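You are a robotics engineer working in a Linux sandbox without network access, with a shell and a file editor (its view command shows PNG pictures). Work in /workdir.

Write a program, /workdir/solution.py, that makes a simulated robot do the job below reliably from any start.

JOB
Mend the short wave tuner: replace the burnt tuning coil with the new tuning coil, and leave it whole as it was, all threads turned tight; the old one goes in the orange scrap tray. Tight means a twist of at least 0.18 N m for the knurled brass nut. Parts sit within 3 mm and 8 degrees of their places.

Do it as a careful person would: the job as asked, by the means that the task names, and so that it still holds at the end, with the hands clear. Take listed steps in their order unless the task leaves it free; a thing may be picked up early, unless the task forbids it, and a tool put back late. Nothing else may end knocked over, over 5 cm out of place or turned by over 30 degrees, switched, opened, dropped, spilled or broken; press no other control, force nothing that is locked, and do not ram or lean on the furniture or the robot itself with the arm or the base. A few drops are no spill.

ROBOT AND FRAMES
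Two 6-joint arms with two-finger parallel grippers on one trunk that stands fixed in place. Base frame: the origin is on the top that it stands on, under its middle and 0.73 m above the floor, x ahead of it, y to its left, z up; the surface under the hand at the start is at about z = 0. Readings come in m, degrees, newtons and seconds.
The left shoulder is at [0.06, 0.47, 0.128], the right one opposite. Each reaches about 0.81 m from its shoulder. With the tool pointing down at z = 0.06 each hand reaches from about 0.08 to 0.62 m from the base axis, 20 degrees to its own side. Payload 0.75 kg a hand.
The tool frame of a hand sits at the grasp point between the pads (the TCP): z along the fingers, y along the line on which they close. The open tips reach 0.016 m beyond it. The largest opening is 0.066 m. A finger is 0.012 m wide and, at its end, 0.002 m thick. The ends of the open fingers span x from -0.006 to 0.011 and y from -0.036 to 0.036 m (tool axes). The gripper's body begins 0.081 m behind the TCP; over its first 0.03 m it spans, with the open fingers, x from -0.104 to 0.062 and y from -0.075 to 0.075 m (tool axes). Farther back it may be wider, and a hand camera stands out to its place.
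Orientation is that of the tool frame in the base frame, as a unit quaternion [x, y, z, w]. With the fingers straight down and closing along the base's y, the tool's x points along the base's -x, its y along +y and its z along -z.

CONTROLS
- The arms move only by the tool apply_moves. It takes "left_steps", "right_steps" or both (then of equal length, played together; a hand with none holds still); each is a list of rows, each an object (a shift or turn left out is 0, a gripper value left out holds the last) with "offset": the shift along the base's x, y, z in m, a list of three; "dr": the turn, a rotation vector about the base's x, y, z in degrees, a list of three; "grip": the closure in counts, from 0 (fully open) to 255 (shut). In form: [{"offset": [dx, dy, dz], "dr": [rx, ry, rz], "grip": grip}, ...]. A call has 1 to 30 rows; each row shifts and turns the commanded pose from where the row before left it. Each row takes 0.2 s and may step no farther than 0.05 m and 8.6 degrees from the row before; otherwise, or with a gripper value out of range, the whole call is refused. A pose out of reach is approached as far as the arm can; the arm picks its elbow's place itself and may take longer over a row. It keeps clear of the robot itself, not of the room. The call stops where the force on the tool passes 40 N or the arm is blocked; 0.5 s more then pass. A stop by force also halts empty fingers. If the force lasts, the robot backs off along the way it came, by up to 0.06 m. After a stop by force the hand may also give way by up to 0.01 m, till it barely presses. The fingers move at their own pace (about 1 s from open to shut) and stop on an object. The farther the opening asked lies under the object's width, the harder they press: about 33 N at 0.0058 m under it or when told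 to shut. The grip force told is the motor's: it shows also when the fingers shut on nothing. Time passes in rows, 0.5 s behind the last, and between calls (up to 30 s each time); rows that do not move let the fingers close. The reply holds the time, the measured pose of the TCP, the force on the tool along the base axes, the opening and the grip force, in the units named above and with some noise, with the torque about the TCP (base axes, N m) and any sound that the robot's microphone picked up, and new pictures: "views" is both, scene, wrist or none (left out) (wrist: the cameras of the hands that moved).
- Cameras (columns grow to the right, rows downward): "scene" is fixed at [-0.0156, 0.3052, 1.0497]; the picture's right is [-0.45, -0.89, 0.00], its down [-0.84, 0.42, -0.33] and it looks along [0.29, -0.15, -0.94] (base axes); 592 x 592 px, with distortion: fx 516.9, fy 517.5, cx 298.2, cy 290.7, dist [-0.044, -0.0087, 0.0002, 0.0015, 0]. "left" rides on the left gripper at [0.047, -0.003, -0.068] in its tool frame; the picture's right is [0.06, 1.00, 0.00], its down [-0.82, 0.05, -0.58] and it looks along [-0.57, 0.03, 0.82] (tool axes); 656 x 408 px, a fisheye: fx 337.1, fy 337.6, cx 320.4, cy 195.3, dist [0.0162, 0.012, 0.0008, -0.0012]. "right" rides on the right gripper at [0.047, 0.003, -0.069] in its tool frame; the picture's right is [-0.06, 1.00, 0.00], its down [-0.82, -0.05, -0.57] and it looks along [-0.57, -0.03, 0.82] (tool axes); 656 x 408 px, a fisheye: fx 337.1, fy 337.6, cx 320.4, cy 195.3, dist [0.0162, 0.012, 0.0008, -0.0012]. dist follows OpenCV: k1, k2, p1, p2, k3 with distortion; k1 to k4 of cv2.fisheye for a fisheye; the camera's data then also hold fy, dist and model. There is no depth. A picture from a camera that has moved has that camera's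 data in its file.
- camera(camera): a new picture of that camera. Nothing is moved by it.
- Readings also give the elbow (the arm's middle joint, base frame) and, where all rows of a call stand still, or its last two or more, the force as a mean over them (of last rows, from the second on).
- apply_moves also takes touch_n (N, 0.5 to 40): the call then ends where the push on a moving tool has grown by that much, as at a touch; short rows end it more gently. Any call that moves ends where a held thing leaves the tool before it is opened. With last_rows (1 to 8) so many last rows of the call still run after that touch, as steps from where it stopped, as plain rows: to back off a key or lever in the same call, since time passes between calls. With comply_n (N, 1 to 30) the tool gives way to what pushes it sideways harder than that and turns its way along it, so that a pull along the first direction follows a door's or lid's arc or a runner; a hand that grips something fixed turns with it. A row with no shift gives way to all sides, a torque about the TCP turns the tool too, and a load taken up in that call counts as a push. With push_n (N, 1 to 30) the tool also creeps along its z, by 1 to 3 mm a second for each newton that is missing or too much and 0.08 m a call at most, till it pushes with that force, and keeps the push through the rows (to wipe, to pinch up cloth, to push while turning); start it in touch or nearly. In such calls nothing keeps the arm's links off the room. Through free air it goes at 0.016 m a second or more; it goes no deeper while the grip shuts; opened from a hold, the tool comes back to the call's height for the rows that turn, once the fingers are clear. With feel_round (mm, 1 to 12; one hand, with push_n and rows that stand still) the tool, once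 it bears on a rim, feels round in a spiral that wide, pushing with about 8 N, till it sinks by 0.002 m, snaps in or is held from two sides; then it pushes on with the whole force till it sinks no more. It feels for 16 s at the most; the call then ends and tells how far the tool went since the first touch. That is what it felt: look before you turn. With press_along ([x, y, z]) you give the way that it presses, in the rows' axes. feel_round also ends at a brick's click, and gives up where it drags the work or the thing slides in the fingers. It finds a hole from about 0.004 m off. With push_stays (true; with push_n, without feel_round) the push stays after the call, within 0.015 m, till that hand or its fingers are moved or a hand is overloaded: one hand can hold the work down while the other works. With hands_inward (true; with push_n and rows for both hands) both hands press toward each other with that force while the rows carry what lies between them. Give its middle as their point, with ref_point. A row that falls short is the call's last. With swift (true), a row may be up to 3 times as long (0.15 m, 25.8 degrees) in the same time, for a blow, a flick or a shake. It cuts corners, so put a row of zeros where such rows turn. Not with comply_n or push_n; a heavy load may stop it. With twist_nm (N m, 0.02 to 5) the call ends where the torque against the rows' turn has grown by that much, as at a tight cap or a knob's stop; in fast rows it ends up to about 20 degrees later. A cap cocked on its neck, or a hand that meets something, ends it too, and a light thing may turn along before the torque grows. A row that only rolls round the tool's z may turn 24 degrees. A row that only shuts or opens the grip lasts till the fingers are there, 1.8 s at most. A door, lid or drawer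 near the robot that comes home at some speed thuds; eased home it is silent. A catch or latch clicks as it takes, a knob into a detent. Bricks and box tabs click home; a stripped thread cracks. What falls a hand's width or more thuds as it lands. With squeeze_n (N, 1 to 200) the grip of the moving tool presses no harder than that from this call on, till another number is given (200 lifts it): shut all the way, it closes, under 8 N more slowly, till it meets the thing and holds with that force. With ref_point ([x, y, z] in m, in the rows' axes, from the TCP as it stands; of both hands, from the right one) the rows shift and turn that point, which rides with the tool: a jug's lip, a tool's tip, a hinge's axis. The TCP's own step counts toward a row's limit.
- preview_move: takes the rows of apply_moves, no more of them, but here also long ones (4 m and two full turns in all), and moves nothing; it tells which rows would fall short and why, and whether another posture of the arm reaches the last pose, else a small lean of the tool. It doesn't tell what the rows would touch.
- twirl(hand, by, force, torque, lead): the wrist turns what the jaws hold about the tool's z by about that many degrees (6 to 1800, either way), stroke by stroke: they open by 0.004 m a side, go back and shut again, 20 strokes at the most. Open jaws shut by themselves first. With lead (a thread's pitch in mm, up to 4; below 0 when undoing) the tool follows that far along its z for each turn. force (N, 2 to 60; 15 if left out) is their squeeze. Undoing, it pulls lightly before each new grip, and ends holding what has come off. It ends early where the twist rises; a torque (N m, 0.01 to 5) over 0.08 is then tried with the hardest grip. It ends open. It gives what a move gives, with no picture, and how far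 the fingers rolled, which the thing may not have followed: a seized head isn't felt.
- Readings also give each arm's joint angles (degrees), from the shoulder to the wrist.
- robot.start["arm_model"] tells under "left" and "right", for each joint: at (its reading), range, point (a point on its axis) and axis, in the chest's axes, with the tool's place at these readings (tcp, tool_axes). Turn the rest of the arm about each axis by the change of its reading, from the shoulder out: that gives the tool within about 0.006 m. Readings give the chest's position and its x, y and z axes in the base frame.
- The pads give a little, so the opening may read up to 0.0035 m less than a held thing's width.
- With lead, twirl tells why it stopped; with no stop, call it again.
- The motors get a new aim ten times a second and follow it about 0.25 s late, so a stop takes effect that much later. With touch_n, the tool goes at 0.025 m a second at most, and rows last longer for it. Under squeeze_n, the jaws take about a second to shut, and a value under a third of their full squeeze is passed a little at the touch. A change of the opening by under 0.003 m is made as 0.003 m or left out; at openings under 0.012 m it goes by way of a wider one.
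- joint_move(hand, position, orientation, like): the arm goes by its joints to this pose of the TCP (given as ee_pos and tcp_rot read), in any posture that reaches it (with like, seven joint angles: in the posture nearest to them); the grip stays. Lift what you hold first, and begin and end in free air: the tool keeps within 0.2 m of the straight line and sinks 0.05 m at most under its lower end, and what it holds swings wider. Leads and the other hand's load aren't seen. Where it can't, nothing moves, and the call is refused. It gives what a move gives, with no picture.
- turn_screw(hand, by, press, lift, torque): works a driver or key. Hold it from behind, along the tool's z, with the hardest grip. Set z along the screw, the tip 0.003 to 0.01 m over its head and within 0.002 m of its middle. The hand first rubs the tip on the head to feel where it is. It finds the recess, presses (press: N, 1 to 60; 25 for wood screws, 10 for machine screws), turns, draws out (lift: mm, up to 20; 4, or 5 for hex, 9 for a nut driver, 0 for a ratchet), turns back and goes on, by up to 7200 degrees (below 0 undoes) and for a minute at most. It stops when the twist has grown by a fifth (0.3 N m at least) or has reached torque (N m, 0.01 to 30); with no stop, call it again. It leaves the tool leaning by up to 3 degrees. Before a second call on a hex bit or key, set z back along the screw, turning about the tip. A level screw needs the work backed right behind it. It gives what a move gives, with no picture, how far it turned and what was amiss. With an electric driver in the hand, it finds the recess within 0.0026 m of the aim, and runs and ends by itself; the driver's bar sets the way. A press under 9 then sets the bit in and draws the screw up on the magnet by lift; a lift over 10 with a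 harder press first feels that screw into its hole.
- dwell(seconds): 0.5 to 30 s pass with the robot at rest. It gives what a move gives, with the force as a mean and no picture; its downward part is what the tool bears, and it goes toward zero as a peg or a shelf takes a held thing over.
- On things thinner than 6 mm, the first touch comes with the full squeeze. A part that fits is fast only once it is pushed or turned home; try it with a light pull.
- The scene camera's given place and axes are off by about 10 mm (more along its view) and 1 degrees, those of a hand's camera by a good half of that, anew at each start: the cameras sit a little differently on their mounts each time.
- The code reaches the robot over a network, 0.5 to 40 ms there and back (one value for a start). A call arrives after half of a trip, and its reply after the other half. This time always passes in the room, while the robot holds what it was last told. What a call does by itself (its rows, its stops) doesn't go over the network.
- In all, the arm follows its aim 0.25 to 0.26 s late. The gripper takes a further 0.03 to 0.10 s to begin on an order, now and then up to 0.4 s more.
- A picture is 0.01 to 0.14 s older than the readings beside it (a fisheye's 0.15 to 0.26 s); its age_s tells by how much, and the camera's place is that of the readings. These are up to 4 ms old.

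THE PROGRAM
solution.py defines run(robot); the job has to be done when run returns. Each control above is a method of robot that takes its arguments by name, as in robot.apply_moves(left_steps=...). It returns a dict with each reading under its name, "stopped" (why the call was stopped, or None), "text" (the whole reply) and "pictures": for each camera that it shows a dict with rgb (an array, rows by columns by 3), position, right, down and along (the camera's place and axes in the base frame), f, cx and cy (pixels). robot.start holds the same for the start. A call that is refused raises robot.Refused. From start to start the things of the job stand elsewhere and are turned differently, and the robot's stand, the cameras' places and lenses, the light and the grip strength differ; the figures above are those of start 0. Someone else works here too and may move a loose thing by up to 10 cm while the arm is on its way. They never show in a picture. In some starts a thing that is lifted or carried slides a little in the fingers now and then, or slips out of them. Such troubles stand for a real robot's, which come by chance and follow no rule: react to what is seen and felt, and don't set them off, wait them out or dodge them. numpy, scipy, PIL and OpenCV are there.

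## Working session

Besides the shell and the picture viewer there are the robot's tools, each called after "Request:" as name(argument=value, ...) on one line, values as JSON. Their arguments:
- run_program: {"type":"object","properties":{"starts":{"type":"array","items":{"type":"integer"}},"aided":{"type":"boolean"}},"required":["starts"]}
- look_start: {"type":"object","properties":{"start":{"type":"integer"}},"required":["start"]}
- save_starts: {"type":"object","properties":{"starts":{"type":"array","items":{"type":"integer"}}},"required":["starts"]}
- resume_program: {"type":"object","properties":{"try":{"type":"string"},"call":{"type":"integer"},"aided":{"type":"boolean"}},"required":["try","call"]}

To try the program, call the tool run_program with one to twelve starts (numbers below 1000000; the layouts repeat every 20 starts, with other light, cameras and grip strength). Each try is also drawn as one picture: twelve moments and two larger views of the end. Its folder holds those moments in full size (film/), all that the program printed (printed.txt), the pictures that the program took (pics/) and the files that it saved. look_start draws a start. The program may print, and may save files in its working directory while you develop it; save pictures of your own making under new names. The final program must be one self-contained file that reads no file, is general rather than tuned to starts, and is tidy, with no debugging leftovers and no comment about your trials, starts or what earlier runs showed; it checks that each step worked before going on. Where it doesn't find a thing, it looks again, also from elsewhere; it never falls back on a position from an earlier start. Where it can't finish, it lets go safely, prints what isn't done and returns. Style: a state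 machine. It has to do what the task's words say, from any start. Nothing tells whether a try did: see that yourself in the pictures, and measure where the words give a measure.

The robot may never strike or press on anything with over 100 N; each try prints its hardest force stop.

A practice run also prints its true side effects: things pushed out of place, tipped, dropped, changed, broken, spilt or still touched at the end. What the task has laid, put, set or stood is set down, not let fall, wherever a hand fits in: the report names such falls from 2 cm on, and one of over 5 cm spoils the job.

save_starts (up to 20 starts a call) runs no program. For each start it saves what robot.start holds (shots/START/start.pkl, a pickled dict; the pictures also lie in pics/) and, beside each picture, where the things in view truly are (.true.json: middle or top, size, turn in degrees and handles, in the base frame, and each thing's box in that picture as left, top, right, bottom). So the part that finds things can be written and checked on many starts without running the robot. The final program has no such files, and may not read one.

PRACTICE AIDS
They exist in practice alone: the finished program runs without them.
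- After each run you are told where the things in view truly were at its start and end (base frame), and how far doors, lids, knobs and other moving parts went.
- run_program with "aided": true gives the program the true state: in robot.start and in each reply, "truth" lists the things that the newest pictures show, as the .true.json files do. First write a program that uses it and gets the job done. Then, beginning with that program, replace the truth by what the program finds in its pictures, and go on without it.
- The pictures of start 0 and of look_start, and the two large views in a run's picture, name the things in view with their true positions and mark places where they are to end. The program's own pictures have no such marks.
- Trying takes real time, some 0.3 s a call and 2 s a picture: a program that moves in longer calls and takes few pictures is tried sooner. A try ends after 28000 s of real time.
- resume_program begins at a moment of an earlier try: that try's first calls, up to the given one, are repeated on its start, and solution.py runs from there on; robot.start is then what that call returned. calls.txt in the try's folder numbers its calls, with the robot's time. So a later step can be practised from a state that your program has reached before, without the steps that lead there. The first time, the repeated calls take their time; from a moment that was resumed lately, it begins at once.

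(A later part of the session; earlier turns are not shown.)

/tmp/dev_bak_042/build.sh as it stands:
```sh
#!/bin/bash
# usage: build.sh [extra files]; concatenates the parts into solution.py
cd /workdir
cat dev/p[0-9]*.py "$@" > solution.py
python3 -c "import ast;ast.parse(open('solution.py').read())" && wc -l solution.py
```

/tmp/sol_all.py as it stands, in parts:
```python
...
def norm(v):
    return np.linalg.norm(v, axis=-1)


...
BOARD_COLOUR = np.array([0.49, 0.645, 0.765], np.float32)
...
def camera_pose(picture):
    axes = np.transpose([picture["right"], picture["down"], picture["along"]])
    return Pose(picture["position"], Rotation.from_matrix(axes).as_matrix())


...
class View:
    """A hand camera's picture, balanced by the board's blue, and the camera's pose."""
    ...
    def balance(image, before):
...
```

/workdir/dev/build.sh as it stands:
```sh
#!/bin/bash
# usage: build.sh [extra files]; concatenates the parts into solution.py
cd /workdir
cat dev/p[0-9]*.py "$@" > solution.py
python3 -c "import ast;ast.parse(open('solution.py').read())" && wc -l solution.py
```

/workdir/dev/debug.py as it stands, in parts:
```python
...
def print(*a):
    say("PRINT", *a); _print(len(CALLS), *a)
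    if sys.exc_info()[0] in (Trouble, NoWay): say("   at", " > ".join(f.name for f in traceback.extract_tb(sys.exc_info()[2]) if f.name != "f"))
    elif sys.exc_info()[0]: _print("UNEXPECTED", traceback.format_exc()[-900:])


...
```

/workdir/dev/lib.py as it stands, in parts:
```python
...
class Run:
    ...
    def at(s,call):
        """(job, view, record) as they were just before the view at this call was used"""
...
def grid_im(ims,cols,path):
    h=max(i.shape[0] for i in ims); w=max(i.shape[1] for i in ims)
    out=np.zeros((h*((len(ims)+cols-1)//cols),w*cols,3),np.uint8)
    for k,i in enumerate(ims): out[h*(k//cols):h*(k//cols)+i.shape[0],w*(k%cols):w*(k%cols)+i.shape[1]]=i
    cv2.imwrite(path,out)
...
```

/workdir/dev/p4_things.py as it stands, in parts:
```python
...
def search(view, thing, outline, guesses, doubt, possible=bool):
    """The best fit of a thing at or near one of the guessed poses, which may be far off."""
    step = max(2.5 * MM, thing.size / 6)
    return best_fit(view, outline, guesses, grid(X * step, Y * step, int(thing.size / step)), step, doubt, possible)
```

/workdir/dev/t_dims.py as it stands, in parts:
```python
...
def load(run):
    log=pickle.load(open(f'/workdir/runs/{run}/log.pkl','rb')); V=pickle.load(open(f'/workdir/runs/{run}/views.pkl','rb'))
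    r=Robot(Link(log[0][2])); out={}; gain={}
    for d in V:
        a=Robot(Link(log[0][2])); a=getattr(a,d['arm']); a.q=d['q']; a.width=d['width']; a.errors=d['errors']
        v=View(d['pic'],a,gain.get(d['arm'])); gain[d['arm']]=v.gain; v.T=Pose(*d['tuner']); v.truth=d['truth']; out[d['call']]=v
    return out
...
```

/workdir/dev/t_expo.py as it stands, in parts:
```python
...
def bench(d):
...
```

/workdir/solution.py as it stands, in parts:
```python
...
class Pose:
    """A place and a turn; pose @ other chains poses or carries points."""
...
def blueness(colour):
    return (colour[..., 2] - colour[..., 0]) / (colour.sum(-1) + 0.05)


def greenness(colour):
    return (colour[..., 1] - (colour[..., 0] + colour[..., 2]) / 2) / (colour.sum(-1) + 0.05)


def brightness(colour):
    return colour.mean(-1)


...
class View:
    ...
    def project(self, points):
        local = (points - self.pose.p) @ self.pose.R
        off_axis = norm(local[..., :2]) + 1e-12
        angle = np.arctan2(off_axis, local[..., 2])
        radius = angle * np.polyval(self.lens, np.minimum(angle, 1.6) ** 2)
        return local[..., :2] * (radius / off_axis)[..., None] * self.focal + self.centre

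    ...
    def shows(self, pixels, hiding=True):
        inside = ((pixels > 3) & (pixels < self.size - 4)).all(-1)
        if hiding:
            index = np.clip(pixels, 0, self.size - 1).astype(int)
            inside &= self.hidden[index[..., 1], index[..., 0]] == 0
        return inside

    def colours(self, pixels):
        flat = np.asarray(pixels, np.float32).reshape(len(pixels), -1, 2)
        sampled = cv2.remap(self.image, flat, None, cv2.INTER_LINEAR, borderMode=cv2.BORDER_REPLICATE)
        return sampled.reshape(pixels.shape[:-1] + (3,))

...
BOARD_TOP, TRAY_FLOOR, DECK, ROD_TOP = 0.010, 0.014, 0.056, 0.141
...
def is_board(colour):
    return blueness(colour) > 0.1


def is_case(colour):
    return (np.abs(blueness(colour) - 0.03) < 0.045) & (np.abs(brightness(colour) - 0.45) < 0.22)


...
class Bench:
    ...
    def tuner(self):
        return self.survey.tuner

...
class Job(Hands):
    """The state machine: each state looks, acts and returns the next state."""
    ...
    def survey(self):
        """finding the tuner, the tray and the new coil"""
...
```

```bash
cd /workdir && cat dev/lib.py dev/debug.py; sed -n 1,175p dev/p4_things.py
```

```text
import glob,sys,pickle
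sys.path.insert(0,'/workdir/dev')
src=''.join(open(f).read() for f in sorted(glob.glob('/workdir/dev/p[0-9]*.py')))
open('/tmp/sol_all.py','w').write(src)
exec(compile(src,'/tmp/sol_all.py','exec'))
from mont import mont
np.set_printoptions(precision=2,suppress=True,linewidth=200)
class Link:
    def __init__(s,start): s.start=start
def draw(view,outline,pose,sc=1,flip=True,im=None,col=(0,255,0)):
    if im is None:
        im=cv2.resize(np.clip(view.image[:,:,::-1]*255,0,255).astype(np.uint8),None,fx=sc,fy=sc,interpolation=cv2.INTER_CUBIC)
    for e in outline(pose.inv()@view.pose.p):
        if len(e.points)==0: continue
        px=view.project(pose@e.points); ok=view.shows(px)
        for p,o in zip(px,ok): cv2.circle(im,tuple(int(x) for x in np.clip((p+0.5)*sc-0.5,-1e4,1e4)*16),14,col if o else (0,0,255),-1,cv2.LINE_AA,4)
    return im[::-1,::-1].copy() if flip else im
def mmdeg(d): return np.r_[d[:3]*1e3,d[3:]/DEG]
def fit_dims(groups,model,P,prior=None,iters=6,doubt=None,verbose=True):
    """groups: list of (views,pose). Gauss-Newton over dims P and per-group poses."""
    P=P.copy(); poses=[g[1] for g in groups]; doubt=spread(5*MM,3*DEG) if doubt is None else doubt
    for it in range(iters):
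        reach=[7,7,4,4,3,3,3,3][it]
        n=len(P); H=np.zeros((n+6*len(groups),)*2); b=np.zeros(len(H)); res=[]
        for gi,(views,g0) in enumerate(groups):
            pose=poses[gi]
            for v in views:
                eye=pose.inv()@v.pose.p; E=model(P)(eye)
                dE=[model(P+1e-6*np.eye(n)[k])(eye) for k in range(n)]
                for ei,e in enumerate(E):
                    if len(e.points)==0 or any(len(d[ei].points)!=len(e.points) for d in dE): continue
                    seen=v.shows(v.project(pose@e.points))
                    if not seen.any(): continue
                    rows,off=measure(v,lambda _:[e],pose,reach)
                    m=off[np.arange(len(off)),np.abs(off).argmin(1)]; m=np.clip(m,-1e3,1e3)
                    J=np.zeros((len(m),len(H))); J[:,n+6*gi:n+6*gi+6]=rows
                    for k in range(n): J[:,k]=(rows[:,:3]*(((dE[k][ei].points-e.points)/1e-6)[seen]@pose.R.T)).sum(1)
                    w=1/(1+(m/max(0.8,reach/3))**2)**2/0.5**2
                    H+=J.T@(J*w[:,None]); b+=J.T@(w*m); res+=list(m)
            s=slice(n+6*gi,n+6*gi+6); Pi=np.linalg.inv(doubt); H[s,s]+=Pi; b[s]-=Pi@pose.change_from(g0)
        pr=np.full(n,3*MM) if prior is None else prior
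        H[:n,:n]+=np.diag(1/pr**2)
        d=np.linalg.solve(H,b); P+=d[:n]; poses=[p.moved(d[n+6*i:n+6*i+6]) for i,p in enumerate(poses)]
        res=np.array(res)
        if verbose: print(P*1e3,(np.abs(res)<1).mean().round(2),np.median(np.abs(res)).round(2))
    return P,poses
def rep(f,*pairs):
    s=open('/workdir/dev/'+f).read()
    for a,b in pairs:
        assert a in s,(f,a); s=s.replace(a,b)
    open('/workdir/dev/'+f,'w').write(s)

PARTS={p.name:p for p in (NUT,CAN,NEW,BURNT,TRAY,STAND,TUNER)}
class Run:
        s.d=pickle.load(open(f'/workdir/runs/{path}/views.pkl','rb')); s.views=s.d['views']; s.calls=s.d['calls']
    def at(s,call):
        """(job, view, record) as they were just before the view at this call was used"""
        v=min(s.views,key=lambda v:abs(v['call']-call))
        job=Job(Link(s.d['start'])); arm=getattr(job.robot,v['arm']); b=job.bench
        arm.q,arm.width,arm.errors=v['q'],v['width'],v['errors']
        b.survey.tuner=Pose(*v['tuner']); b.survey.knows_tuner=True
        b.on_rod={PARTS[n]:z for n,z in v['on_rod'].items()}; b.places={PARTS[n]:Pose(*x) for n,x in v['places'].items()}
        if v['held']: arm.held=Hold(PARTS[v['held'][0]],Pose(*v['held'][1:]))
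        return job,View(v['pic'],arm,v['gain']),v
def grid_im(ims,cols,path):
    h=max(i.shape[0] for i in ims); w=max(i.shape[1] for i in ims)
    out=np.zeros((h*((len(ims)+cols-1)//cols),w*cols,3),np.uint8)
    for k,i in enumerate(ims): out[h*(k//cols):h*(k//cols)+i.shape[0],w*(k%cols):w*(k%cols)+i.shape[1]]=i
    cv2.imwrite(path,out)
def crop_at(im,v,p,sc,h=220):
    c=(v.size-1-v.project(p))*sc; x,y=int(c[0]),int(c[1]); im=cv2.copyMakeBorder(im,600,600,600,600,0); return im[max(0,y+600-h):y+600+h,max(0,x+600-h):x+600+h]


# ======================= dev logging only =======================
import pickle, traceback, time, sys
np.set_printoptions(precision=1, suppress=True, linewidth=200)
LOG, VIEWS, CALLS = [], [], []


def say(*a):
    LOG.append(f"{len(CALLS):4d} " + " ".join(str(x) for x in a))


def md(d):
    return np.r_[d[:3] * 1e3, d[3:] / DEG]


class Logged:
    def __init__(self, link):
        self.link, self.start, self.Refused = link, link.start, link.Refused
        self.truth = None

    def __getattr__(self, name):
        def call(**k):
            r = getattr(self.link, name)(**k)
            CALLS.append((name, k, {x: y for x, y in r.items() if x not in ("pictures",)}))
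            if name == "camera": self.truth = r.get("truth")
            extra = [l for l in r["text"].split("\n") if not l.startswith(("time_s", "left_", "right_", "chest", "left joints", "right joints", "truth", "head pan")) and name != "camera"]
            if extra: say("!!", extra)
            return r
        return call


def wrap_method(cls, name, after, before=None):
    orig = getattr(cls, name)
    def f(self, *a, **k):
        if before: before(self, *a, **k)
        r = orig(self, *a, **k)
        if after: after(self, r, *a, **k)
        return r
    f.__name__, f.__doc__ = orig.__name__, orig.__doc__
    setattr(cls, name, f)


FITS = []
_fit = fit
def fit(views, outline, *a, **k):
    f = _fit(views, outline, *a, **k); FITS.append(f); return f
_best = best_fit
def best_fit(*a, **k):
    f = _best(*a, **k); FITS.append(f); return f

TRUE = {NUT: "knurled brass nut", CAN: "screening can", NEW: "new tuning coil", BURNT: "burnt tuning coil", TRAY: "orange scrap tray", TUNER: "tuner case", STAND: ""}
JOB = []
def true_of(thing):
    for t in JOB[0].robot.link.truth or []:
        if t["name"] == TRUE[thing] and "centre" in t: return t
def vs_truth(thing, pose):
    t = true_of(thing)
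    if not t or pose is None: return ""
    c = pose @ (-Z * thing.length / 2) if isinstance(thing, Part) else pose @ np.array([0, 0.04 * (thing is TUNER), t["centre"][2]])
    return f"err {(c - t['centre']) * 1e3} tilt {np.arccos(np.clip(pose.axis[2], -1, 1)) / DEG:.0f}/{t['tilt']}"
_pl = plausible
def plausible(f): FITS.append(f); return _pl(f)
_cv = convincing
def convincing(f): FITS.append(f); return _cv(f)
def lastfit():
    return f"{FITS[-1].found}/{FITS[-1].share:.2f}" if FITS else "-"
def on_view(self, v, pic, arm):
    VIEWS.append(dict(call=len(CALLS), arm=arm.name, pic=pic, q=arm.q, width=arm.width, errors=arm.errors, gain=v.gain, tuner=(self.tuner.p, self.tuner.R),
                      on_rod={p.name: z for p, z in self.on_rod.items()}, places={p.name: (x.p, x.R) for p, x in self.places.items()},
                      held=arm.held and (arm.held.part.name, arm.held.grasp.p, arm.held.grasp.R), truth=JOB[0].robot.link.truth))
    say("view", len(VIEWS) - 1, arm.name)
wrap_method(Bench, "view", on_view)
wrap_method(Bench, "see", lambda s, r, v, t, **k: say("  see", t.name, lastfit(), None if r is None else (r.p * 1e3), "rod" if t in s.on_rod else "", vs_truth(t, r)), lambda *a, **k: FITS.clear())
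PRE = {}
def pre_tuner(s, v): FITS.clear(); PRE["t"] = v.pose.inv() @ (s.tuner @ (Z * ROD_TOP))
wrap_method(Bench, "see_tuner", lambda s, r, v: say("  tuner", r, len(FITS), lastfit(), "rod moved in view", v.pose.R @ (v.pose.inv() @ (s.tuner @ (Z * ROD_TOP)) - PRE["t"]) * 1e3, vs_truth(TUNER, s.tuner)), pre_tuner)
def pre_hold(s, v): FITS.clear(); PRE["h"] = v.arm.held.grasp
wrap_method(Bench, "see_hold", lambda s, r, v: say("  hold", r, len(FITS), lastfit(), "change", md(v.arm.held.grasp.inv().change_from(PRE["h"].inv())), vs_truth(v.arm.held.part, load_pose(v.arm))), pre_hold)
def state_of(arm):
    o = f"{arm.name[0]} w {arm.width * 1e3:.1f} up {arm.upthrust:.1f} tw {arm.twist:.2f}"
    p = load_pose(arm) if arm.held else arm.tool
    return o + f" {'load' if arm.held else 'tool'} {(JOB[0].bench.tuner.inv() @ p).p * 1e3}"
wrap_method(Hands, "plan", lambda s, r, part, *a, **k: say("plan", part.name, r and (r.arm.name, round(np.arctan2(r.grasp.axis[0], -r.grasp.axis[2]) / DEG), r.arm.posture(r.pose @ r.grasp) / DEG)))
wrap_method(Hands, "close_on", lambda s, r, arm, *a: say("gripped", state_of(arm)))
wrap_method(Hands, "lower", lambda s, r, arm, *a: say("lowered", f"{r * 1e3:.1f}", state_of(arm)))
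wrap_method(Robot, "reset_aim", lambda s, r, arm: say("  reset aim", arm.slack / DEG))
wrap_method(Robot, "exert", lambda s, r, arm, force, *a, **k: say("  exert", force, state_of(arm)))
wrap_method(Robot, "roll", lambda s, r, arm, angle, *a, **k: say("  roll", round(angle / DEG, 1), state_of(arm)))
wrap_method(Robot, "feel", lambda s, r, arm, rise, *a, **k: say("  feel", round(rise * 1e3, 1), r, len(CALLS) - PRE["f"], state_of(arm)), lambda *a, **k: PRE.update(f=len(CALLS)))
wrap_method(Robot, "settle", lambda s, r, arm, *a, **k: say("  settle", len(CALLS) - PRE["s"], md(a[0].change_from(arm.tool))), lambda *a, **k: PRE.update(s=len(CALLS)))
for _n in [n for n, f in vars(Job).items() if callable(f) and f.__doc__ and f.__doc__[0].islower()]:
    wrap_method(Job, _n, None, lambda s, *a, n=_n: say("STATE", n))
_stripe = stripe_heading
def stripe_heading(v, p):
    r = _stripe(v, p); say("  stripe", r and round(r / DEG, 1)); return r
_print = print
def print(*a):
    say("PRINT", *a); _print(len(CALLS), *a)
    if sys.exc_info()[0] in (Trouble, NoWay): say("   at", " > ".join(f.name for f in traceback.extract_tb(sys.exc_info()[2]) if f.name != "f"))
    elif sys.exc_info()[0]: _print("UNEXPECTED", traceback.format_exc()[-900:])


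def run(robot):
    job = Job(Logged(robot)); JOB.append(job)
    try:
        job.run()
    except Exception:
        print(traceback.format_exc()[-900:])
    finally:
        open("log.txt", "w").write("\n".join(LOG) + "\n")
        pickle.dump(dict(start=robot.start, views=VIEWS, calls=CALLS), open("views.pkl", "wb"))
# ---------------------------------------------------------------- the things

# The tuner's frame has its origin under the rod, at the height of the base frame.
BOARD_TOP, TRAY_FLOOR, DECK, ROD_TOP = 0.010, 0.014, 0.056, 0.141
ROD_RADIUS, BORE = 2.9 * MM, 3.66 * MM
CAPACITOR = np.array([[-0.025, 0.08, DECK], [0.035, 0.12, 0.094]])


def is_board(colour):
    return blueness(colour) > 0.1


def is_case(colour):
    return (np.abs(blueness(colour) - 0.03) < 0.045) & (np.abs(brightness(colour) - 0.45) < 0.22)


def is_brass(colour):
    return (blueness(colour) < np.where(brightness(colour) > 0.85, -0.025, -0.08)) & (greenness(colour) > 0.022)


def is_orange(colour):
    return (blueness(colour) < -0.22) & (greenness(colour) < -0.01)


def is_wood(colour):
    return (np.abs(blueness(colour) + 0.17) < 0.1) & (np.abs(greenness(colour) - 0.005) < 0.022)


def is_pale(colour):
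    return (np.abs(blueness(colour)) < 0.075) & (brightness(colour) > 0.5)


def is_white(colour):
    return (np.abs(blueness(colour)) < 0.09) & (brightness(colour) > 0.68)


def is_burnt(colour):
    return (brightness(colour) < 0.33 + 0.2 * (blueness(colour) < -0.03)) & (np.abs(blueness(colour) + 0.06) < 0.11)


def is_metal(colour):
    return (np.abs(blueness(colour) - 0.02) < 0.09) & (brightness(colour) > 0.33)


def is_grey(colour):
    return (np.abs(blueness(colour) - 0.01) < 0.09) & (brightness(colour) > 0.24)


def is_hollow(colour):
    """The inside of the can, which is less green than the tuner's case."""
    return (np.abs(blueness(colour) - 0.04) < 0.035) & (greenness(colour) < 0.005) & (brightness(colour) < 0.6)


def ends(colour):
    """The test for an edge at which a colour ends."""
    return lambda inside, outside: colour(inside) & ~colour(outside)


def meets(colour, other):
    return lambda inside, outside: colour(inside) & other(outside)


def either(test, other):
    return lambda inside, outside: test(inside, outside) | other(inside, outside)


def pale_edge(inside, outside):
    return is_pale(inside) & (norm(inside - outside) > 0.16)


def grey_edge(inside, outside):
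    return is_grey(inside) & ((norm(inside - outside) > 0.16) | is_board(outside))


def mirror_edge(inside, outside):
    return (is_grey(inside) | is_board(inside)) & (norm(inside - outside) > 0.07)


def brass_edge(inside, outside):
    """Where brass ends; a face that mirrors a lamp is white, and only a little brighter than the bench."""
    glaring = is_white(inside) & is_pale(outside) & (brightness(outside) < 0.96 * brightness(inside))
    return (is_brass(inside) | glaring) & ~is_brass(outside)


def glare_edge(inside, outside):
    return is_white(inside) & (brightness(outside) < brightness(inside) - 0.15)


def mouth_edge(inside, outside):
    return (brightness(inside) < 0.36) & (brightness(outside) > brightness(inside) + 0.1)


def winding_edge(inside, outside):
    return (blueness(inside) < -0.06) & (blueness(outside) > blueness(inside) + 0.12)


def pit_edge(inside, outside):
    return brightness(outside) < 0.7 * brightness(inside)


def hole_edge(inside, outside):
    return is_metal(inside) & (pit_edge(inside, outside) | is_brass(outside) | is_board(outside))


def dark_edge(inside, outside):
    return (brightness(inside) < 0.33) & (brightness(outside) > brightness(inside) + 0.12)


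def fingers(width):
    def outline(eye):
        edges = []
        for side in (1, -1):
            corners = finger_outline(width, side)
            for a, b in zip(corners, corners[1:]):
                edges.append(segment(a + 0.07 * (b - a), b - 0.07 * (b - a), a + b - 2 * corners.mean(0),
                                     dark_edge, 1.5 * MM))
        return edges
    return outline


def thread_edge(inside, outside):
    return (is_brass(inside) | is_white(inside) & is_brass(outside)) & (norm(inside - outside) > 0.07)


def faces(eye, z, way):
    """Whether the eye looks on to an end face at height z that is turned `way`, up or down."""
    return way * (eye[2] - z) > 0.25 * norm(eye)


def bore(radius, z, test, count=20):
    rim = ring(radius, z, test, count)
    return rim._replace(outward=-rim.outward)


def holes(eye, height, radius=BORE, test=hole_edge):
    """The rim of a part's bore, in whichever end face the eye looks on."""
    return [bore(radius, z, test) for z, way in ((0.0, 1), (-height, -1)) if faces(eye, z, way)]


class Block:
    """A box that stands on the board."""

    def __init__(self, name, colour, low, high, rounding, test):
        self.name, self.colours, self.rounding, self.test = name, [colour], rounding, test
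        self.low, self.high = np.array(low), np.array(high)
        self.size = min(self.high[:2] - self.low[:2]) / 2
        self.doubt = spread([self.size / 5, self.size / 5, 3 * MM], [1 * DEG, 1 * DEG, 8 * DEG])

    def outline(self, eye):
        return box_outline(eye, self.low, self.high, self.rounding, self.test)

    def solid(self, pose):
        return Box(pose, self.low, self.high)

    def middle(self, pose):
        return pose @ ((self.low + self.high) / 2)

    def rests(self, view, pixel, ground):
        """The poses in which the thing would show at `pixel`."""
        middle = view.at_height(pixel, self.high[2]) - Z * self.high[2]
        centred = Pose((self.low + self.high) * [-0.5, -0.5, 0])
        return [upright(middle, yaw) @ centred for yaw in np.arange(-90, 270, 12) * DEG]


class Part:
    """A round part; its frame lies in the middle of its top face, with z out of that face.

    The rod enters its bore at the depth `mouth`.  Laid on the rod, its top comes
    to the height `loose`, and pressed or screwed down to the height `home`.
    """

    pins, squeeze = 0.0, 200
    doubt = spread([4 * MM, 4 * MM, 2.5 * MM], [1.5 * DEG, 1.5 * DEG, 8 * DEG])

    def __init__(self):
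```

```bash
cd /workdir
cp solution.py dev/solution_047.bak
cat > dev/x13.py <<'E'


def _only_survey(self):
    try:
        self.survey()
        print("survey ok")
    except Exception as trouble:
        print("survey failed:", trouble)
Job.run = _only_survey
E
dev/build.sh dev/debug.py dev/x13.py; sed -n 175,361p dev/p4_things.py
```

```text
2447 solution.py
    def __init__(self):
        self.size = self.radius
        self.length = self.height + self.pins

    def held_outline(self, eye):
        return self.outline(eye)

    def solid(self, pose):
        return Cylinder(pose, self.radius, -self.length, 0)

    def surface(self, pose):
        """Points all over the part."""
        depths = np.linspace(0, self.length, 2 + int(self.length / 0.02))
        return pose @ np.vstack([ring(r, -depth, None, count).points for depth in depths
                                 for r, count in ((self.radius, 16), (self.radius / 2, 4))])

    def grip_point(self, tool):
        """Where on its axis the part is gripped by a tool that is turned like this in the part's frame."""
        return -Z * self.grip_depth

    def grasp(self, tilt, beyond):
        """The tool's pose in the part's frame, with the grip point `beyond` the tool's centre."""
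        tool = pointing(np.zeros(3), 0.0, tilt)
        return (tool + self.grip_point(tool)) @ Pose(-Z * beyond)

    def standing(self, place):
        return Pose(place + Z * self.length)

    def middle(self, pose):
        return pose @ (-Z * self.length / 2)

    def flipped(self, pose):
        return pose @ Pose(-Z * self.height, turn(Y * np.pi))

    def is_reversed(self, view, found, flipped):
        """Whether the view shows clearly that of two fits, end for end, the second is the right one."""
        return merit(flipped) > 1.12 * merit(found)

    def lying(self, place, way, lean=0.0):
        """The part on its side over `place`, with its top towards the heading `way` and raised by `lean`."""
        middle = place + Z * (self.radius * np.cos(lean) + self.length / 2 * abs(np.sin(lean)))
        return Pose(middle, turn(Z * way) @ turn(Y * (np.pi / 2 - lean))) @ Pose(Z * self.length / 2)

    def rests(self, view, pixel, ground):
        """The poses in which the part would show at `pixel`."""
        top, side = (view.at_height(pixel, ground + rise) - Z * rise for rise in (self.length, self.radius))
        return ([self.standing(top), Pose(top, turn(Y * np.pi))]
                + [self.lying(side, way) for way in np.arange(0, 360, 15) * DEG])


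class Nut(Part):
    name, colours = "nut", [is_brass]
    radius, height, grip_depth, beyonds = 12.6 * MM, 13 * MM, 5 * MM, (12 * MM, 15 * MM)
    mouth, home, loose = 13 * MM, ROD_TOP, ROD_TOP + 5.5 * MM
    head, collar = 9.8 * MM, 8.6 * MM

    def flipped(self, pose):
        return pose @ Pose(-Z * self.head, turn(Y * np.pi))

    def held_outline(self, eye):
        return [edges._replace(test=either(edges.test, glare_edge)) for edges in self.outline(eye)]

    def outline(self, eye):
        """A knurled head on a narrower collar.  From the side, its faces mirror the board and lose their colour."""
        head, collar, test = self.head, self.collar, brass_edge
        if abs(eye[2] + head / 2) < 0.37 * norm(eye):
            rim = seam(eye, self.radius, -head, -Z, test)
            return [seam(eye, self.radius, 0, Z, test), only(rim, np.abs(rim.points @ unit(cross(Z, eye))) > collar),
                    seam(eye, collar, -self.height, -Z, test), *flanks(eye, self.radius, -head, 0, test)]
        edges = cylinder_outline(eye, self.radius, -head, 0, test)
        edges.append(ring(collar, -self.height, meets(is_brass, is_brass), 32) if eye[2] < 0
                     else half_ring(eye, self.radius, 0, thread_edge, True))
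        return edges + holes(eye, self.height, 3.2 * MM, thread_edge)


class Can(Part):
    name, colours = "can", [is_pale, is_hollow]
    radius, height, grip_depth, beyonds = 26.05 * MM, 72 * MM, 20 * MM, (7 * MM,)
    mouth, home, loose, squeeze = 2 * MM, 0.128, 0.128, 14

    def grip_point(self, tool):
        from_the_mouth = tool.axis[2] > 0.5
        return -Z * (self.height - self.grip_depth if from_the_mouth else self.grip_depth)

    def is_reversed(self, view, found, flipped):
        """The top mirrors the lamps or the board; the mouth is dim, unless the lamps shine straight into it."""
        eye = found.pose.inv() @ view.pose.p
        z, way = (0.0, 1) if eye[2] > 0 else (-self.height, -1)
        face = np.vstack([ring(share * self.radius, z, None, 24).points for share in (0.4, 0.6, 0.8)])
        pixels = view.project(found.pose @ face)
        shown, colours = view.shows(pixels), view.colours(pixels)
        if not faces(eye, z, way) or shown.mean() < 0.4:
            return False
        steepness = abs(found.pose.axis[2])
        dim = (is_hollow(colours) & (brightness(colours) < 0.32 + 0.28 * steepness))[shown].mean() > 0.2
        return dim == (way > 0) if dim or steepness < 0.7 else super().is_reversed(view, found, flipped)

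    def held_outline(self, eye):
        return self.outline(eye, mirror_edge)

    def outline(self, eye, test=grey_edge):
        edges = cylinder_outline(eye, self.radius, -self.height, 0, test, 5 * MM)
        if faces(eye, 0.0, 1):
            edges[0] = ring(self.radius, 0, either(test, meets(is_board, is_pale)), 64)
        if faces(eye, -self.height, -1):
            edges[1] = ring(self.radius - 0.5 * MM, -self.height, either(mouth_edge, grey_edge), 64)
        if norm(eye) < 0.32 and (faces(eye, 0.0, 1) or norm(eye[:2]) < -0.27 * eye[2]):
            edges.append(bore(BORE, 0.0 if eye[2] > 0 else -2 * MM, hole_edge, 30))
        return edges


class Coil(Part):
    radius, height, grip_depth, beyonds = 16 * MM, 52 * MM, 19 * MM, (7 * MM, 11 * MM, 14 * MM)
    mouth, home, loose, pins = 52 * MM, 0.118, 0.126, 8 * MM


class NewCoil(Coil):
    name, colours = "new coil", [is_orange]

    def outline(self, eye):
        first, last, joint = -12 * MM, -44 * MM, meets(is_grey, is_orange)
        return (cylinder_outline(eye, self.radius, -self.height, 0, grey_edge)[:2] + holes(eye, self.height)
                + flanks(eye, self.radius, first, 0, grey_edge)
                + flanks(eye, self.radius, -self.height, last, grey_edge)
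                + flanks(eye, self.radius + 0.3 * MM, last, first, winding_edge)
                + [seam(eye, self.radius, first, -Z, joint), seam(eye, self.radius, last, Z, joint)])


class BurntCoil(Coil):
    name, colours = "burnt coil", [is_burnt]

    def held_outline(self, eye):
        return self.outline(eye, either(ends(is_burnt), dark_edge)) + holes(eye, self.height, test=pit_edge)

    def outline(self, eye, test=ends(is_burnt)):
        return cylinder_outline(eye, self.radius, -self.height, 0, test)


NUT, CAN, NEW, BURNT = Nut(), Can(), NewCoil(), BurntCoil()
TUNER = Block("tuner", is_case, (-0.06, -0.055, 0.016), (0.06, 0.135, DECK), 4 * MM, meets(is_case, is_board))
TRAY = Block("scrap tray", is_orange, (-0.05, -0.065, BOARD_TOP), (0.05, 0.065, 0.04), 4 * MM, ends(is_orange))
STAND = Block("coil stand", is_wood, (-0.025, -0.025, BOARD_TOP), (0.025, 0.025, 0.02), 0.5 * MM, ends(is_wood))


def rod_outline(eye, low):
    """The rod from its chamfered tip down to the height `low`."""
    high = ROD_TOP - 1.8 * MM
    return (flanks(eye, ROD_RADIUS, low, high, ends(is_brass), max(0.8 * MM, (high - low) / 20))
            + [half_ring(eye, 1.9 * MM, ROD_TOP, ends(is_brass), False, 20)])


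def stripe_heading(view, pose):
    """The heading of the red stripe on a coil's top face, which lies over its pins; or None."""
    angles, radii = np.arange(0, 360) * DEG, np.linspace(6, 13, 8) * MM
    flat = radii[:, None] * np.stack([np.cos(angles), np.sin(angles), 0 * angles], 1)[:, None]
    pixels = view.project(upright(pose.p) @ flat)
    colours = view.colours(pixels)
    redness = np.where(view.shows(pixels) & ~is_brass(colours), -greenness(colours) - blueness(colours) / 3, np.nan)
    redness = np.nan_to_num(redness - np.nanmedian(redness)).mean(1)
    profile = gaussian_filter1d(redness[:180] + redness[180:], 3, mode="wrap")
    weights = np.maximum(profile - profile.max() / 2, 0)
    return np.angle(weights @ np.exp(2j * angles[:180])) / 2 if profile.max() > 0.04 else None


def patches(view, thing, colour):
    """Pixels in the middle of patches that have the colour, those of about the thing's size first."""
    mask = colour(cv2.blur(view.image, (3, 3))).astype(np.uint8)
    mask = cv2.morphologyEx(mask, cv2.MORPH_CLOSE, np.ones((5, 5), np.uint8)) * (view.hidden == 0)
    depth = cv2.distanceTransform(np.pad(mask, 1), cv2.DIST_L2, 5)[1:-1, 1:-1]
    peaks = (depth > 2.5) & (depth == cv2.dilate(depth, np.ones((15, 15), np.uint8)))
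    pixels = np.argwhere(peaks)[:, ::-1].astype(float)
    places = view.at_height(pixels, 0.03)
    sizes = depth[peaks] * norm(places - view.pose.p) / view.focal[0] / thing.size
    chosen = []
    for k in np.argsort(np.abs(sizes - 0.9)):
        apart = all(norm(places[k] - places[other]) > 1.3 * thing.size for other in chosen)
        if apart and 0.18 < sizes[k] < 2.2 and norm(places[k] - view.pose.p) < min(0.6, 30 * thing.size):
            chosen.append(k)
    return pixels[chosen]


def search(view, thing, outline, guesses, doubt, possible=bool):
    """The best fit of a thing at or near one of the guessed poses, which may be far off."""
    step = max(2.5 * MM, thing.size / 6)
    return best_fit(view, outline, guesses, grid(X * step, Y * step, int(thing.size / step)), step, doubt, possible)
```

Request:
run_program(starts=[1034], aided=true)

```text
start 1034: the program ran to its end; ended at 26 s after 16 calls; force stops 0; side effects: none; picture: runs/050_start1034/film.png
truly, at the start (base frame, m): screening can middle [0.345, 0.06, 0.092], turned -90.0 degrees; new tuning coil middle [0.279, 0.228, 0.026], turned -174.0 degrees; knurled brass nut middle [0.345, 0.06, 0.134], turned -90.0 degrees; orange scrap tray top [0.345, -0.18, 0.014], turned -90.0 degrees; tuner case middle [0.345, 0.1, 0.076], turned -90.0 degrees; tuner repair board middle [0.365, 0.1, 0.01], turned -90.0 degrees; orange scrap tray middle [0.345, -0.18, 0.025], turned -90.0 degrees; tuner leaflet middle [0.645, 0.328, 0.133], turned -90.0 degrees; blue antistatic t-shirt middle [0.635, -0.018, 0.049], its own corners (two of the hem, then the upper outer ends) [[0.543, -0.026, 0.01], [0.645, 0.002, 0.007], [0.554, -0.146, 0.017], [0.567, 0.042, 0.006]], the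 middle of its top edge [0.743, -0.049, 0.01], 12% lying open; washing basket middle [0.643, -0.04, 0.06], turned -90.0 degrees
truly, at the end (base frame, m): screening can middle [0.345, 0.06, 0.092], turned -90.0 degrees; new tuning coil middle [0.279, 0.228, 0.026], turned -174.0 degrees; knurled brass nut middle [0.345, 0.06, 0.134], turned -90.0 degrees; orange scrap tray top [0.345, -0.18, 0.014], turned -90.0 degrees; tuner case middle [0.345, 0.1, 0.076], turned -90.0 degrees; tuner repair board middle [0.365, 0.1, 0.01], turned -90.0 degrees; orange scrap tray middle [0.345, -0.18, 0.025], turned -90.0 degrees; black measuring lead middle [0.461, 0.572, 0.002]; red measuring lead middle [0.461, 0.625, 0.002]; tuner leaflet middle [0.645, 0.328, 0.133], turned -90.0 degrees; blue antistatic t-shirt middle [0.635, -0.018, 0.049], its own corners (two of the hem, then the upper outer ends) [[0.543, -0.026, 0.01], [0.645, 0.002, 0.007], [0.554, -0.146, 0.017], [0.567, 0.042, 0.006]], the middle of its top edge [0.743, -0.049, 0.01], 12% lying open; black test plug middle [0.592, 0.586, 0.007], turned -90.0 degrees; washing basket middle [0.643, -0.04, 0.06], turned -90.0 degrees; red test plug middle [0.592, 0.611, 0.007], turned -90.0 degrees; red test plug middle [0.592, 0.639, 0.007], turned -90.0 degrees
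16 survey failed: the tuner is not where it was
```

```bash
cd /workdir && cp dev/solution_047.bak solution.py && cat runs/050_start1034/log.txt | cut -c1-200 && cd dev && cat > t_cast.py <<'E'
from lib import *
r=Run('050_start1034')
ims=[]
for rec in r.views:
    job,v,rec=r.at(rec['call'])
    print(rec['call'],rec['arm'],'gain',v.gain)
    T=Pose([0.345,0.06,0])
    pts=job.bench.tuner@np.array([[-0.04,0.05,DECK],[0.04,0.05,DECK],[-0.04,-0.04,DECK],[-0.045,0.02,DECK],[-0.1,0.0,0.01],[0.0,-0.1,0.01]])
    px=v.project(pts); c=v.colours(px)
    for p,cc,s in zip(px,c,v.shows(px)):
        if s: print('   ',p,cc,'blue %.3f green %.3f bright %.2f'%(blueness(cc),greenness(cc),brightness(cc)))
    im=np.clip(v.image[:,:,::-1]*255,0,255).astype(np.uint8)
    m=im.copy(); m[is_case(v.image)]=(0,255,0); m[is_board(v.image)]=(255,0,0)
    if rec['arm']=='right': ims+= [im,m]
grid_im(ims,2,'/tmp/cast.png')
E
python3 t_cast.py
```

```text
   0 STATE survey
   1 view 0 left
   1   tuner True 5 131/0.66 rod moved in view [347.   48.   -4.9] err [-7.  -1.7  0. ] tilt 0/0
   2 view 1 right
   2   tuner False 2 21/0.15 rod moved in view [0. 0. 0.] err [-7.  -1.7  0. ] tilt 0/0
   6 view 2 left
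   6   tuner True 1 135/0.80 rod moved in view [-1.3 -0.7 -0.5] err [-8.4 -4.1  0. ] tilt 0/0
   9 view 3 left
   9   tuner True 1 101/0.63 rod moved in view [-1.5  1.6  0.4] err [-9.4 -0.8  0. ] tilt 0/0
  12 view 4 left
  12   tuner True 1 100/0.70 rod moved in view [1.2 0.  2.1] err [-10.3   1.4   0. ] tilt 0/0
  16 view 5 right
  16   tuner False 7 58/0.35 rod moved in view [0. 0. 0.] err [-10.3   1.4   0. ] tilt 0/0
  16 PRINT survey failed: the tuner is not where it was
  16    at _only_survey > survey > calibrate
1 left gain [1.37 1.42 1.46]
2 right gain [1.86 2.37 2.47]
    [510.87  71.55] [0.86 0.92 0.79] blue -0.028 green 0.036 bright 0.85
    [416.97  68.99] [0.88 0.95 0.8 ] blue -0.032 green 0.040 bright 0.87
    [482.15  64.66] [0.85 0.9  0.76] blue -0.033 green 0.037 bright 0.84
    [346.16  98.87] [0.83 1.07 1.13] blue 0.098 green 0.030 bright 1.01
6 left gain [1.31 1.37 1.42]
    [306.25   9.83] [0.58 0.62 0.62] blue 0.020 green 0.011 bright 0.60
    [387.29  69.07] [0.42 0.44 0.43] blue 0.012 green 0.011 bright 0.43
    [245.65  94.87] [0.54 0.59 0.59] blue 0.024 green 0.012 bright 0.57
    [278.28  36.69] [0.58 0.62 0.61] blue 0.017 green 0.014 bright 0.60
    [221.15   6.5 ] [0.52 0.68 0.81] blue 0.140 green 0.007 bright 0.67
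    [259.2  132.61] [0.51 0.65 0.77] blue 0.133 green 0.008 bright 0.64
9 left gain [1.25 1.3  1.35]
    [394.63 102.77] [0.38 0.41 0.4 ] blue 0.013 green 0.021 bright 0.40
    [205.58  36.59] [0.5  0.53 0.53] blue 0.020 green 0.010 bright 0.52
    [183.51  83.2 ] [0.5  0.65 0.77] blue 0.136 green 0.007 bright 0.64
12 left gain [1.08 1.12 1.17]
    [256.5  106.41] [0.52 0.55 0.56] blue 0.029 green 0.009 bright 0.55
    [235.86  37.56] [0.51 0.54 0.54] blue 0.017 green 0.010 bright 0.53
    [177.26  21.62] [0.5  0.65 0.77] blue 0.140 green 0.007 bright 0.64
    [315.39 111.15] [0.38 0.4  0.41] blue 0.026 green 0.004 bright 0.40
16 right gain [1.86 2.37 2.47]
    [395.41  84.48] [0.89 0.97 0.81] blue -0.031 green 0.043 bright 0.89
    [310.82 119.42] [1.1  0.85 0.31] blue -0.341 green 0.066 bright 0.75
    [387.33  54.99] [0.8  0.83 0.68] blue -0.052 green 0.038 bright 0.77
```

View /tmp/cast.png

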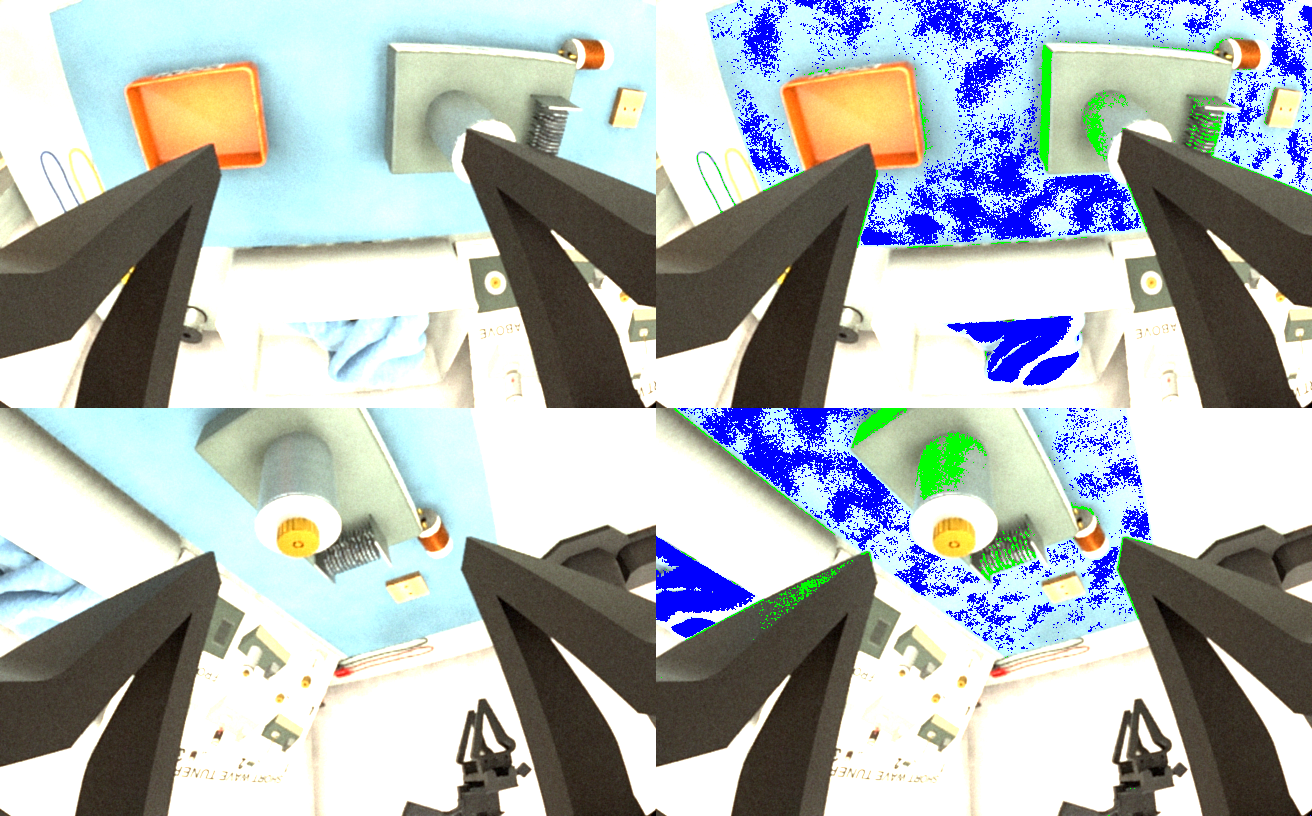

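```bash
cd /workdir/dev && cat > t_cast2.py <<'E'
from lib import *
import json,re,os
seen={}
for f in sorted(glob.glob('/workdir/runs/*/pics/000_[lr]*.png'))+sorted(glob.glob('/workdir/shots/*/pics/*_[lr]*.png')):
    m=re.search(r'runs/\d+_start(\d+)/',f) or re.search(r'shots/(\d+)/',f)
    if not m: continue
    seen.setdefault((int(m[1]),'left' if 'left' in f else 'right'),f)
def board_px(f):
    j=json.load(open(f[:-4]+'.json')); im=cv2.imread(f)[:,:,::-1].astype(np.float32)/255
    P=camera_pose(j); pts=np.array([[x,y,0.01] for x in np.arange(.25,.5,.01) for y in np.arange(-.3,.35,.01)])
    l=(pts-P.p)@P.R; o=norm(l[:,:2]); a=np.arctan2(o,l[:,2]); px=(l[:,:2]*(a/o)[:,None]*j['f']+[j['cx'],j['cy']]).round().astype(int)
    ok=(px>3).all(1)&(px<[650,400]).all(1); c=cv2.blur(im,(5,5))[px[ok,1],px[ok,0]]
    c=c[brightness(c)>0.6*np.median(brightness(c))]; b=blueness(c); return im,np.median(c[b>np.percentile(b,80)-0.04],0)
if __name__=='__main__':
    rows=[]
    for k,f in seen.items():
        im,c=board_px(f); g=View.balance(im,None)
        rows.append((k[0],k[1]=='left',blueness(c),greenness(c),brightness(c),*(g*c/BOARD_COLOUR)))
    R=np.array(rows); print(len(R))
    np.set_printoptions(precision=3)
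    for i,n in ((2,'blue'),(3,'green'),(4,'bright')): print(n,np.percentile(R[:,i],[0,1,5,25,50,75,95,99,100]))
    print(R[np.argsort(R[:,2])[:10]]); print(R[np.argsort(-R[:,2])[:4]]); print(R[np.argsort(R[:,4])[:4]]); print('worst'); print(R[np.argsort(-np.abs(R[:,5:]-1).max(1))[:6]])
E
python3 t_cast2.py; ls ../shots | wc -l; ls ../shots/0 ../shots/0/pics 2>/dev/null; ls ../pics | head -5
```

```text
252
blue [0.008 0.087 0.095 0.11  0.121 0.133 0.151 0.158 0.18 ]
green [-0.001  0.002  0.006  0.01   0.013  0.016  0.02   0.022  0.025]
bright [0.339 0.414 0.45  0.502 0.557 0.598 0.669 0.718 0.866]
[[1034.       0.       0.008    0.003    0.45     0.904    0.702    0.594]
 [ 211.       0.       0.057    0.016    0.58     0.995    0.992    0.992]
 [  12.       0.       0.086    0.016    0.497    0.986    0.985    0.988]
 [1033.       1.       0.087    0.003    0.562    0.978    0.979    0.983]
 [  19.       0.       0.088    0.014    0.566    1.037    1.042    1.038]
 [ 201.       1.       0.088    0.016    0.557    0.998    0.998    0.996]
 [ 102.       0.       0.089    0.021    0.52     1.001    0.999    0.991]
 [ 105.       0.       0.09     0.01     0.59     0.968    0.972    0.969]
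 [ 213.       1.       0.091    0.022    0.503    0.976    0.977    0.974]
 [ 155.       0.       0.093    0.019    0.597    1.012    1.017    1.017]]
[[1010.       1.       0.18     0.012    0.596    0.994    0.995    0.995]
 [1022.       0.       0.168    0.013    0.573    0.995    0.993    0.991]
 [ 138.       0.       0.16     0.01     0.461    1.005    1.003    1.   ]
 [  13.       1.       0.157    0.01     0.643    1.003    1.006    1.007]]
[[ 113.       0.       0.144    0.01     0.339    0.99     0.986    0.984]
 [1020.       0.       0.121    0.016    0.383    0.98     0.974    0.972]
 [ 204.       0.       0.114    0.014    0.414    0.996    0.988    0.987]
 [ 215.       1.       0.111    0.014    0.414    0.982    0.978    0.976]]
worst
[[1034.       0.       0.008    0.003    0.45     0.904    0.702    0.594]
 [1037.       0.       0.114    0.022    0.866    1.111    1.111    1.071]
 [ 175.       0.       0.149    0.01     0.584    1.053    1.056    1.052]
 [ 120.       1.       0.151    0.007    0.504    0.946    0.949    0.955]
 [ 217.       0.       0.109    0.011    0.529    0.958    0.957    0.946]
 [1029.       0.       0.116    0.015    0.494    1.051    1.053    1.048]]
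60
../shots/0:
pics
start.pkl

../shots/0/pics:
000_left.json
000_left.png
000_left.true.json
000_right.json
000_right.png
000_right.true.json
000_scene.json
000_scene.png
000_scene.true.json
```

Request:
save_starts(starts=[2000,2001,2002,2003,2004,2005,2006,2007,2008,2009,2010,2011,2012,2013,2014,2015,2016,2017,2018,2019])

```text
shots/2000: start.pkl, pics/000_scene.true.json, pics/000_right.true.json, pics/000_left.true.json
shots/2001: start.pkl, pics/000_scene.true.json, pics/000_right.true.json, pics/000_left.true.json
shots/2002: start.pkl, pics/000_scene.true.json, pics/000_right.true.json, pics/000_left.true.json
shots/2003: start.pkl, pics/000_scene.true.json, pics/000_right.true.json, pics/000_left.true.json
shots/2004: start.pkl, pics/000_scene.true.json, pics/000_right.true.json, pics/000_left.true.json
shots/2005: start.pkl, pics/000_scene.true.json, pics/000_right.true.json, pics/000_left.true.json
shots/2006: start.pkl, pics/000_scene.true.json, pics/000_right.true.json, pics/000_left.true.json
shots/2007: start.pkl, pics/000_scene.true.json, pics/000_right.true.json, pics/000_left.true.json
shots/2008: start.pkl, pics/000_scene.true.json, pics/000_right.true.json, pics/000_left.true.json
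shots/2009: start.pkl, pics/000_scene.true.json, pics/000_right.true.json, pics/000_left.true.json
shots/2010: start.pkl, pics/000_scene.true.json, pics/000_right.true.json, pics/000_left.true.json
shots/2011: start.pkl, pics/000_scene.true.json, pics/000_right.true.json, pics/000_left.true.json
shots/2012: start.pkl, pics/000_scene.true.json, pics/000_right.true.json, pics/000_left.true.json
shots/2013: start.pkl, pics/000_scene.true.json, pics/000_right.true.json, pics/000_left.true.json
shots/2014: start.pkl, pics/000_scene.true.json, pics/000_right.true.json, pics/000_left.true.json
shots/2015: start.pkl, pics/000_scene.true.json, pics/000_right.true.json, pics/000_left.true.json
shots/2016: start.pkl, pics/000_scene.true.json, pics/000_right.true.json, pics/000_left.true.json
shots/2017: start.pkl, pics/000_scene.true.json, pics/000_right.true.json, pics/000_left.true.json
shots/2018: start.pkl, pics/000_scene.true.json, pics/000_right.true.json, pics/000_left.true.json
shots/2019: start.pkl, pics/000_scene.true.json, pics/000_right.true.json, pics/000_left.true.json
```

Request:
save_starts(starts=[2020,2021,2022,2023,2024,2025,2026,2027,2028,2029,2030,2031,2032,2033,2034,2035,2036,2037,2038,2039])

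```text
shots/2020: start.pkl, pics/000_scene.true.json, pics/000_right.true.json, pics/000_left.true.json
shots/2021: start.pkl, pics/000_scene.true.json, pics/000_right.true.json, pics/000_left.true.json
shots/2022: start.pkl, pics/000_scene.true.json, pics/000_right.true.json, pics/000_left.true.json
shots/2023: start.pkl, pics/000_scene.true.json, pics/000_right.true.json, pics/000_left.true.json
shots/2024: start.pkl, pics/000_scene.true.json, pics/000_right.true.json, pics/000_left.true.json
shots/2025: start.pkl, pics/000_scene.true.json, pics/000_right.true.json, pics/000_left.true.json
shots/2026: start.pkl, pics/000_scene.true.json, pics/000_right.true.json, pics/000_left.true.json
shots/2027: start.pkl, pics/000_scene.true.json, pics/000_right.true.json, pics/000_left.true.json
shots/2028: start.pkl, pics/000_scene.true.json, pics/000_right.true.json, pics/000_left.true.json
shots/2029: start.pkl, pics/000_scene.true.json, pics/000_right.true.json, pics/000_left.true.json
shots/2030: start.pkl, pics/000_scene.true.json, pics/000_right.true.json, pics/000_left.true.json
shots/2031: start.pkl, pics/000_scene.true.json, pics/000_right.true.json, pics/000_left.true.json
shots/2032: start.pkl, pics/000_scene.true.json, pics/000_right.true.json, pics/000_left.true.json
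shots/2033: start.pkl, pics/000_scene.true.json, pics/000_right.true.json, pics/000_left.true.json
shots/2034: start.pkl, pics/000_scene.true.json, pics/000_right.true.json, pics/000_left.true.json
shots/2035: start.pkl, pics/000_scene.true.json, pics/000_right.true.json, pics/000_left.true.json
shots/2036: start.pkl, pics/000_scene.true.json, pics/000_right.true.json, pics/000_left.true.json
shots/2037: start.pkl, pics/000_scene.true.json, pics/000_right.true.json, pics/000_left.true.json
shots/2038: start.pkl, pics/000_scene.true.json, pics/000_right.true.json, pics/000_left.true.json
shots/2039: start.pkl, pics/000_scene.true.json, pics/000_right.true.json, pics/000_left.true.json
```

Request:
save_starts(starts=[2040,2041,2042,2043,2044,2045,2046,2047,2048,2049,2050,2051,2052,2053,2054,2055,2056,2057,2058,2059])

```text
shots/2040: start.pkl, pics/000_scene.true.json, pics/000_right.true.json, pics/000_left.true.json
shots/2041: start.pkl, pics/000_scene.true.json, pics/000_right.true.json, pics/000_left.true.json
shots/2042: start.pkl, pics/000_scene.true.json, pics/000_right.true.json, pics/000_left.true.json
shots/2043: start.pkl, pics/000_scene.true.json, pics/000_right.true.json, pics/000_left.true.json
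shots/2044: start.pkl, pics/000_scene.true.json, pics/000_right.true.json, pics/000_left.true.json
shots/2045: start.pkl, pics/000_scene.true.json, pics/000_right.true.json, pics/000_left.true.json
shots/2046: start.pkl, pics/000_scene.true.json, pics/000_right.true.json, pics/000_left.true.json
shots/2047: start.pkl, pics/000_scene.true.json, pics/000_right.true.json, pics/000_left.true.json
shots/2048: start.pkl, pics/000_scene.true.json, pics/000_right.true.json, pics/000_left.true.json
shots/2049: start.pkl, pics/000_scene.true.json, pics/000_right.true.json, pics/000_left.true.json
shots/2050: start.pkl, pics/000_scene.true.json, pics/000_right.true.json, pics/000_left.true.json
shots/2051: start.pkl, pics/000_scene.true.json, pics/000_right.true.json, pics/000_left.true.json
shots/2052: start.pkl, pics/000_scene.true.json, pics/000_right.true.json, pics/000_left.true.json
shots/2053: start.pkl, pics/000_scene.true.json, pics/000_right.true.json, pics/000_left.true.json
shots/2054: start.pkl, pics/000_scene.true.json, pics/000_right.true.json, pics/000_left.true.json
shots/2055: start.pkl, pics/000_scene.true.json, pics/000_right.true.json, pics/000_left.true.json
shots/2056: start.pkl, pics/000_scene.true.json, pics/000_right.true.json, pics/000_left.true.json
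shots/2057: start.pkl, pics/000_scene.true.json, pics/000_right.true.json, pics/000_left.true.json
shots/2058: start.pkl, pics/000_scene.true.json, pics/000_right.true.json, pics/000_left.true.json
shots/2059: start.pkl, pics/000_scene.true.json, pics/000_right.true.json, pics/000_left.true.json
```

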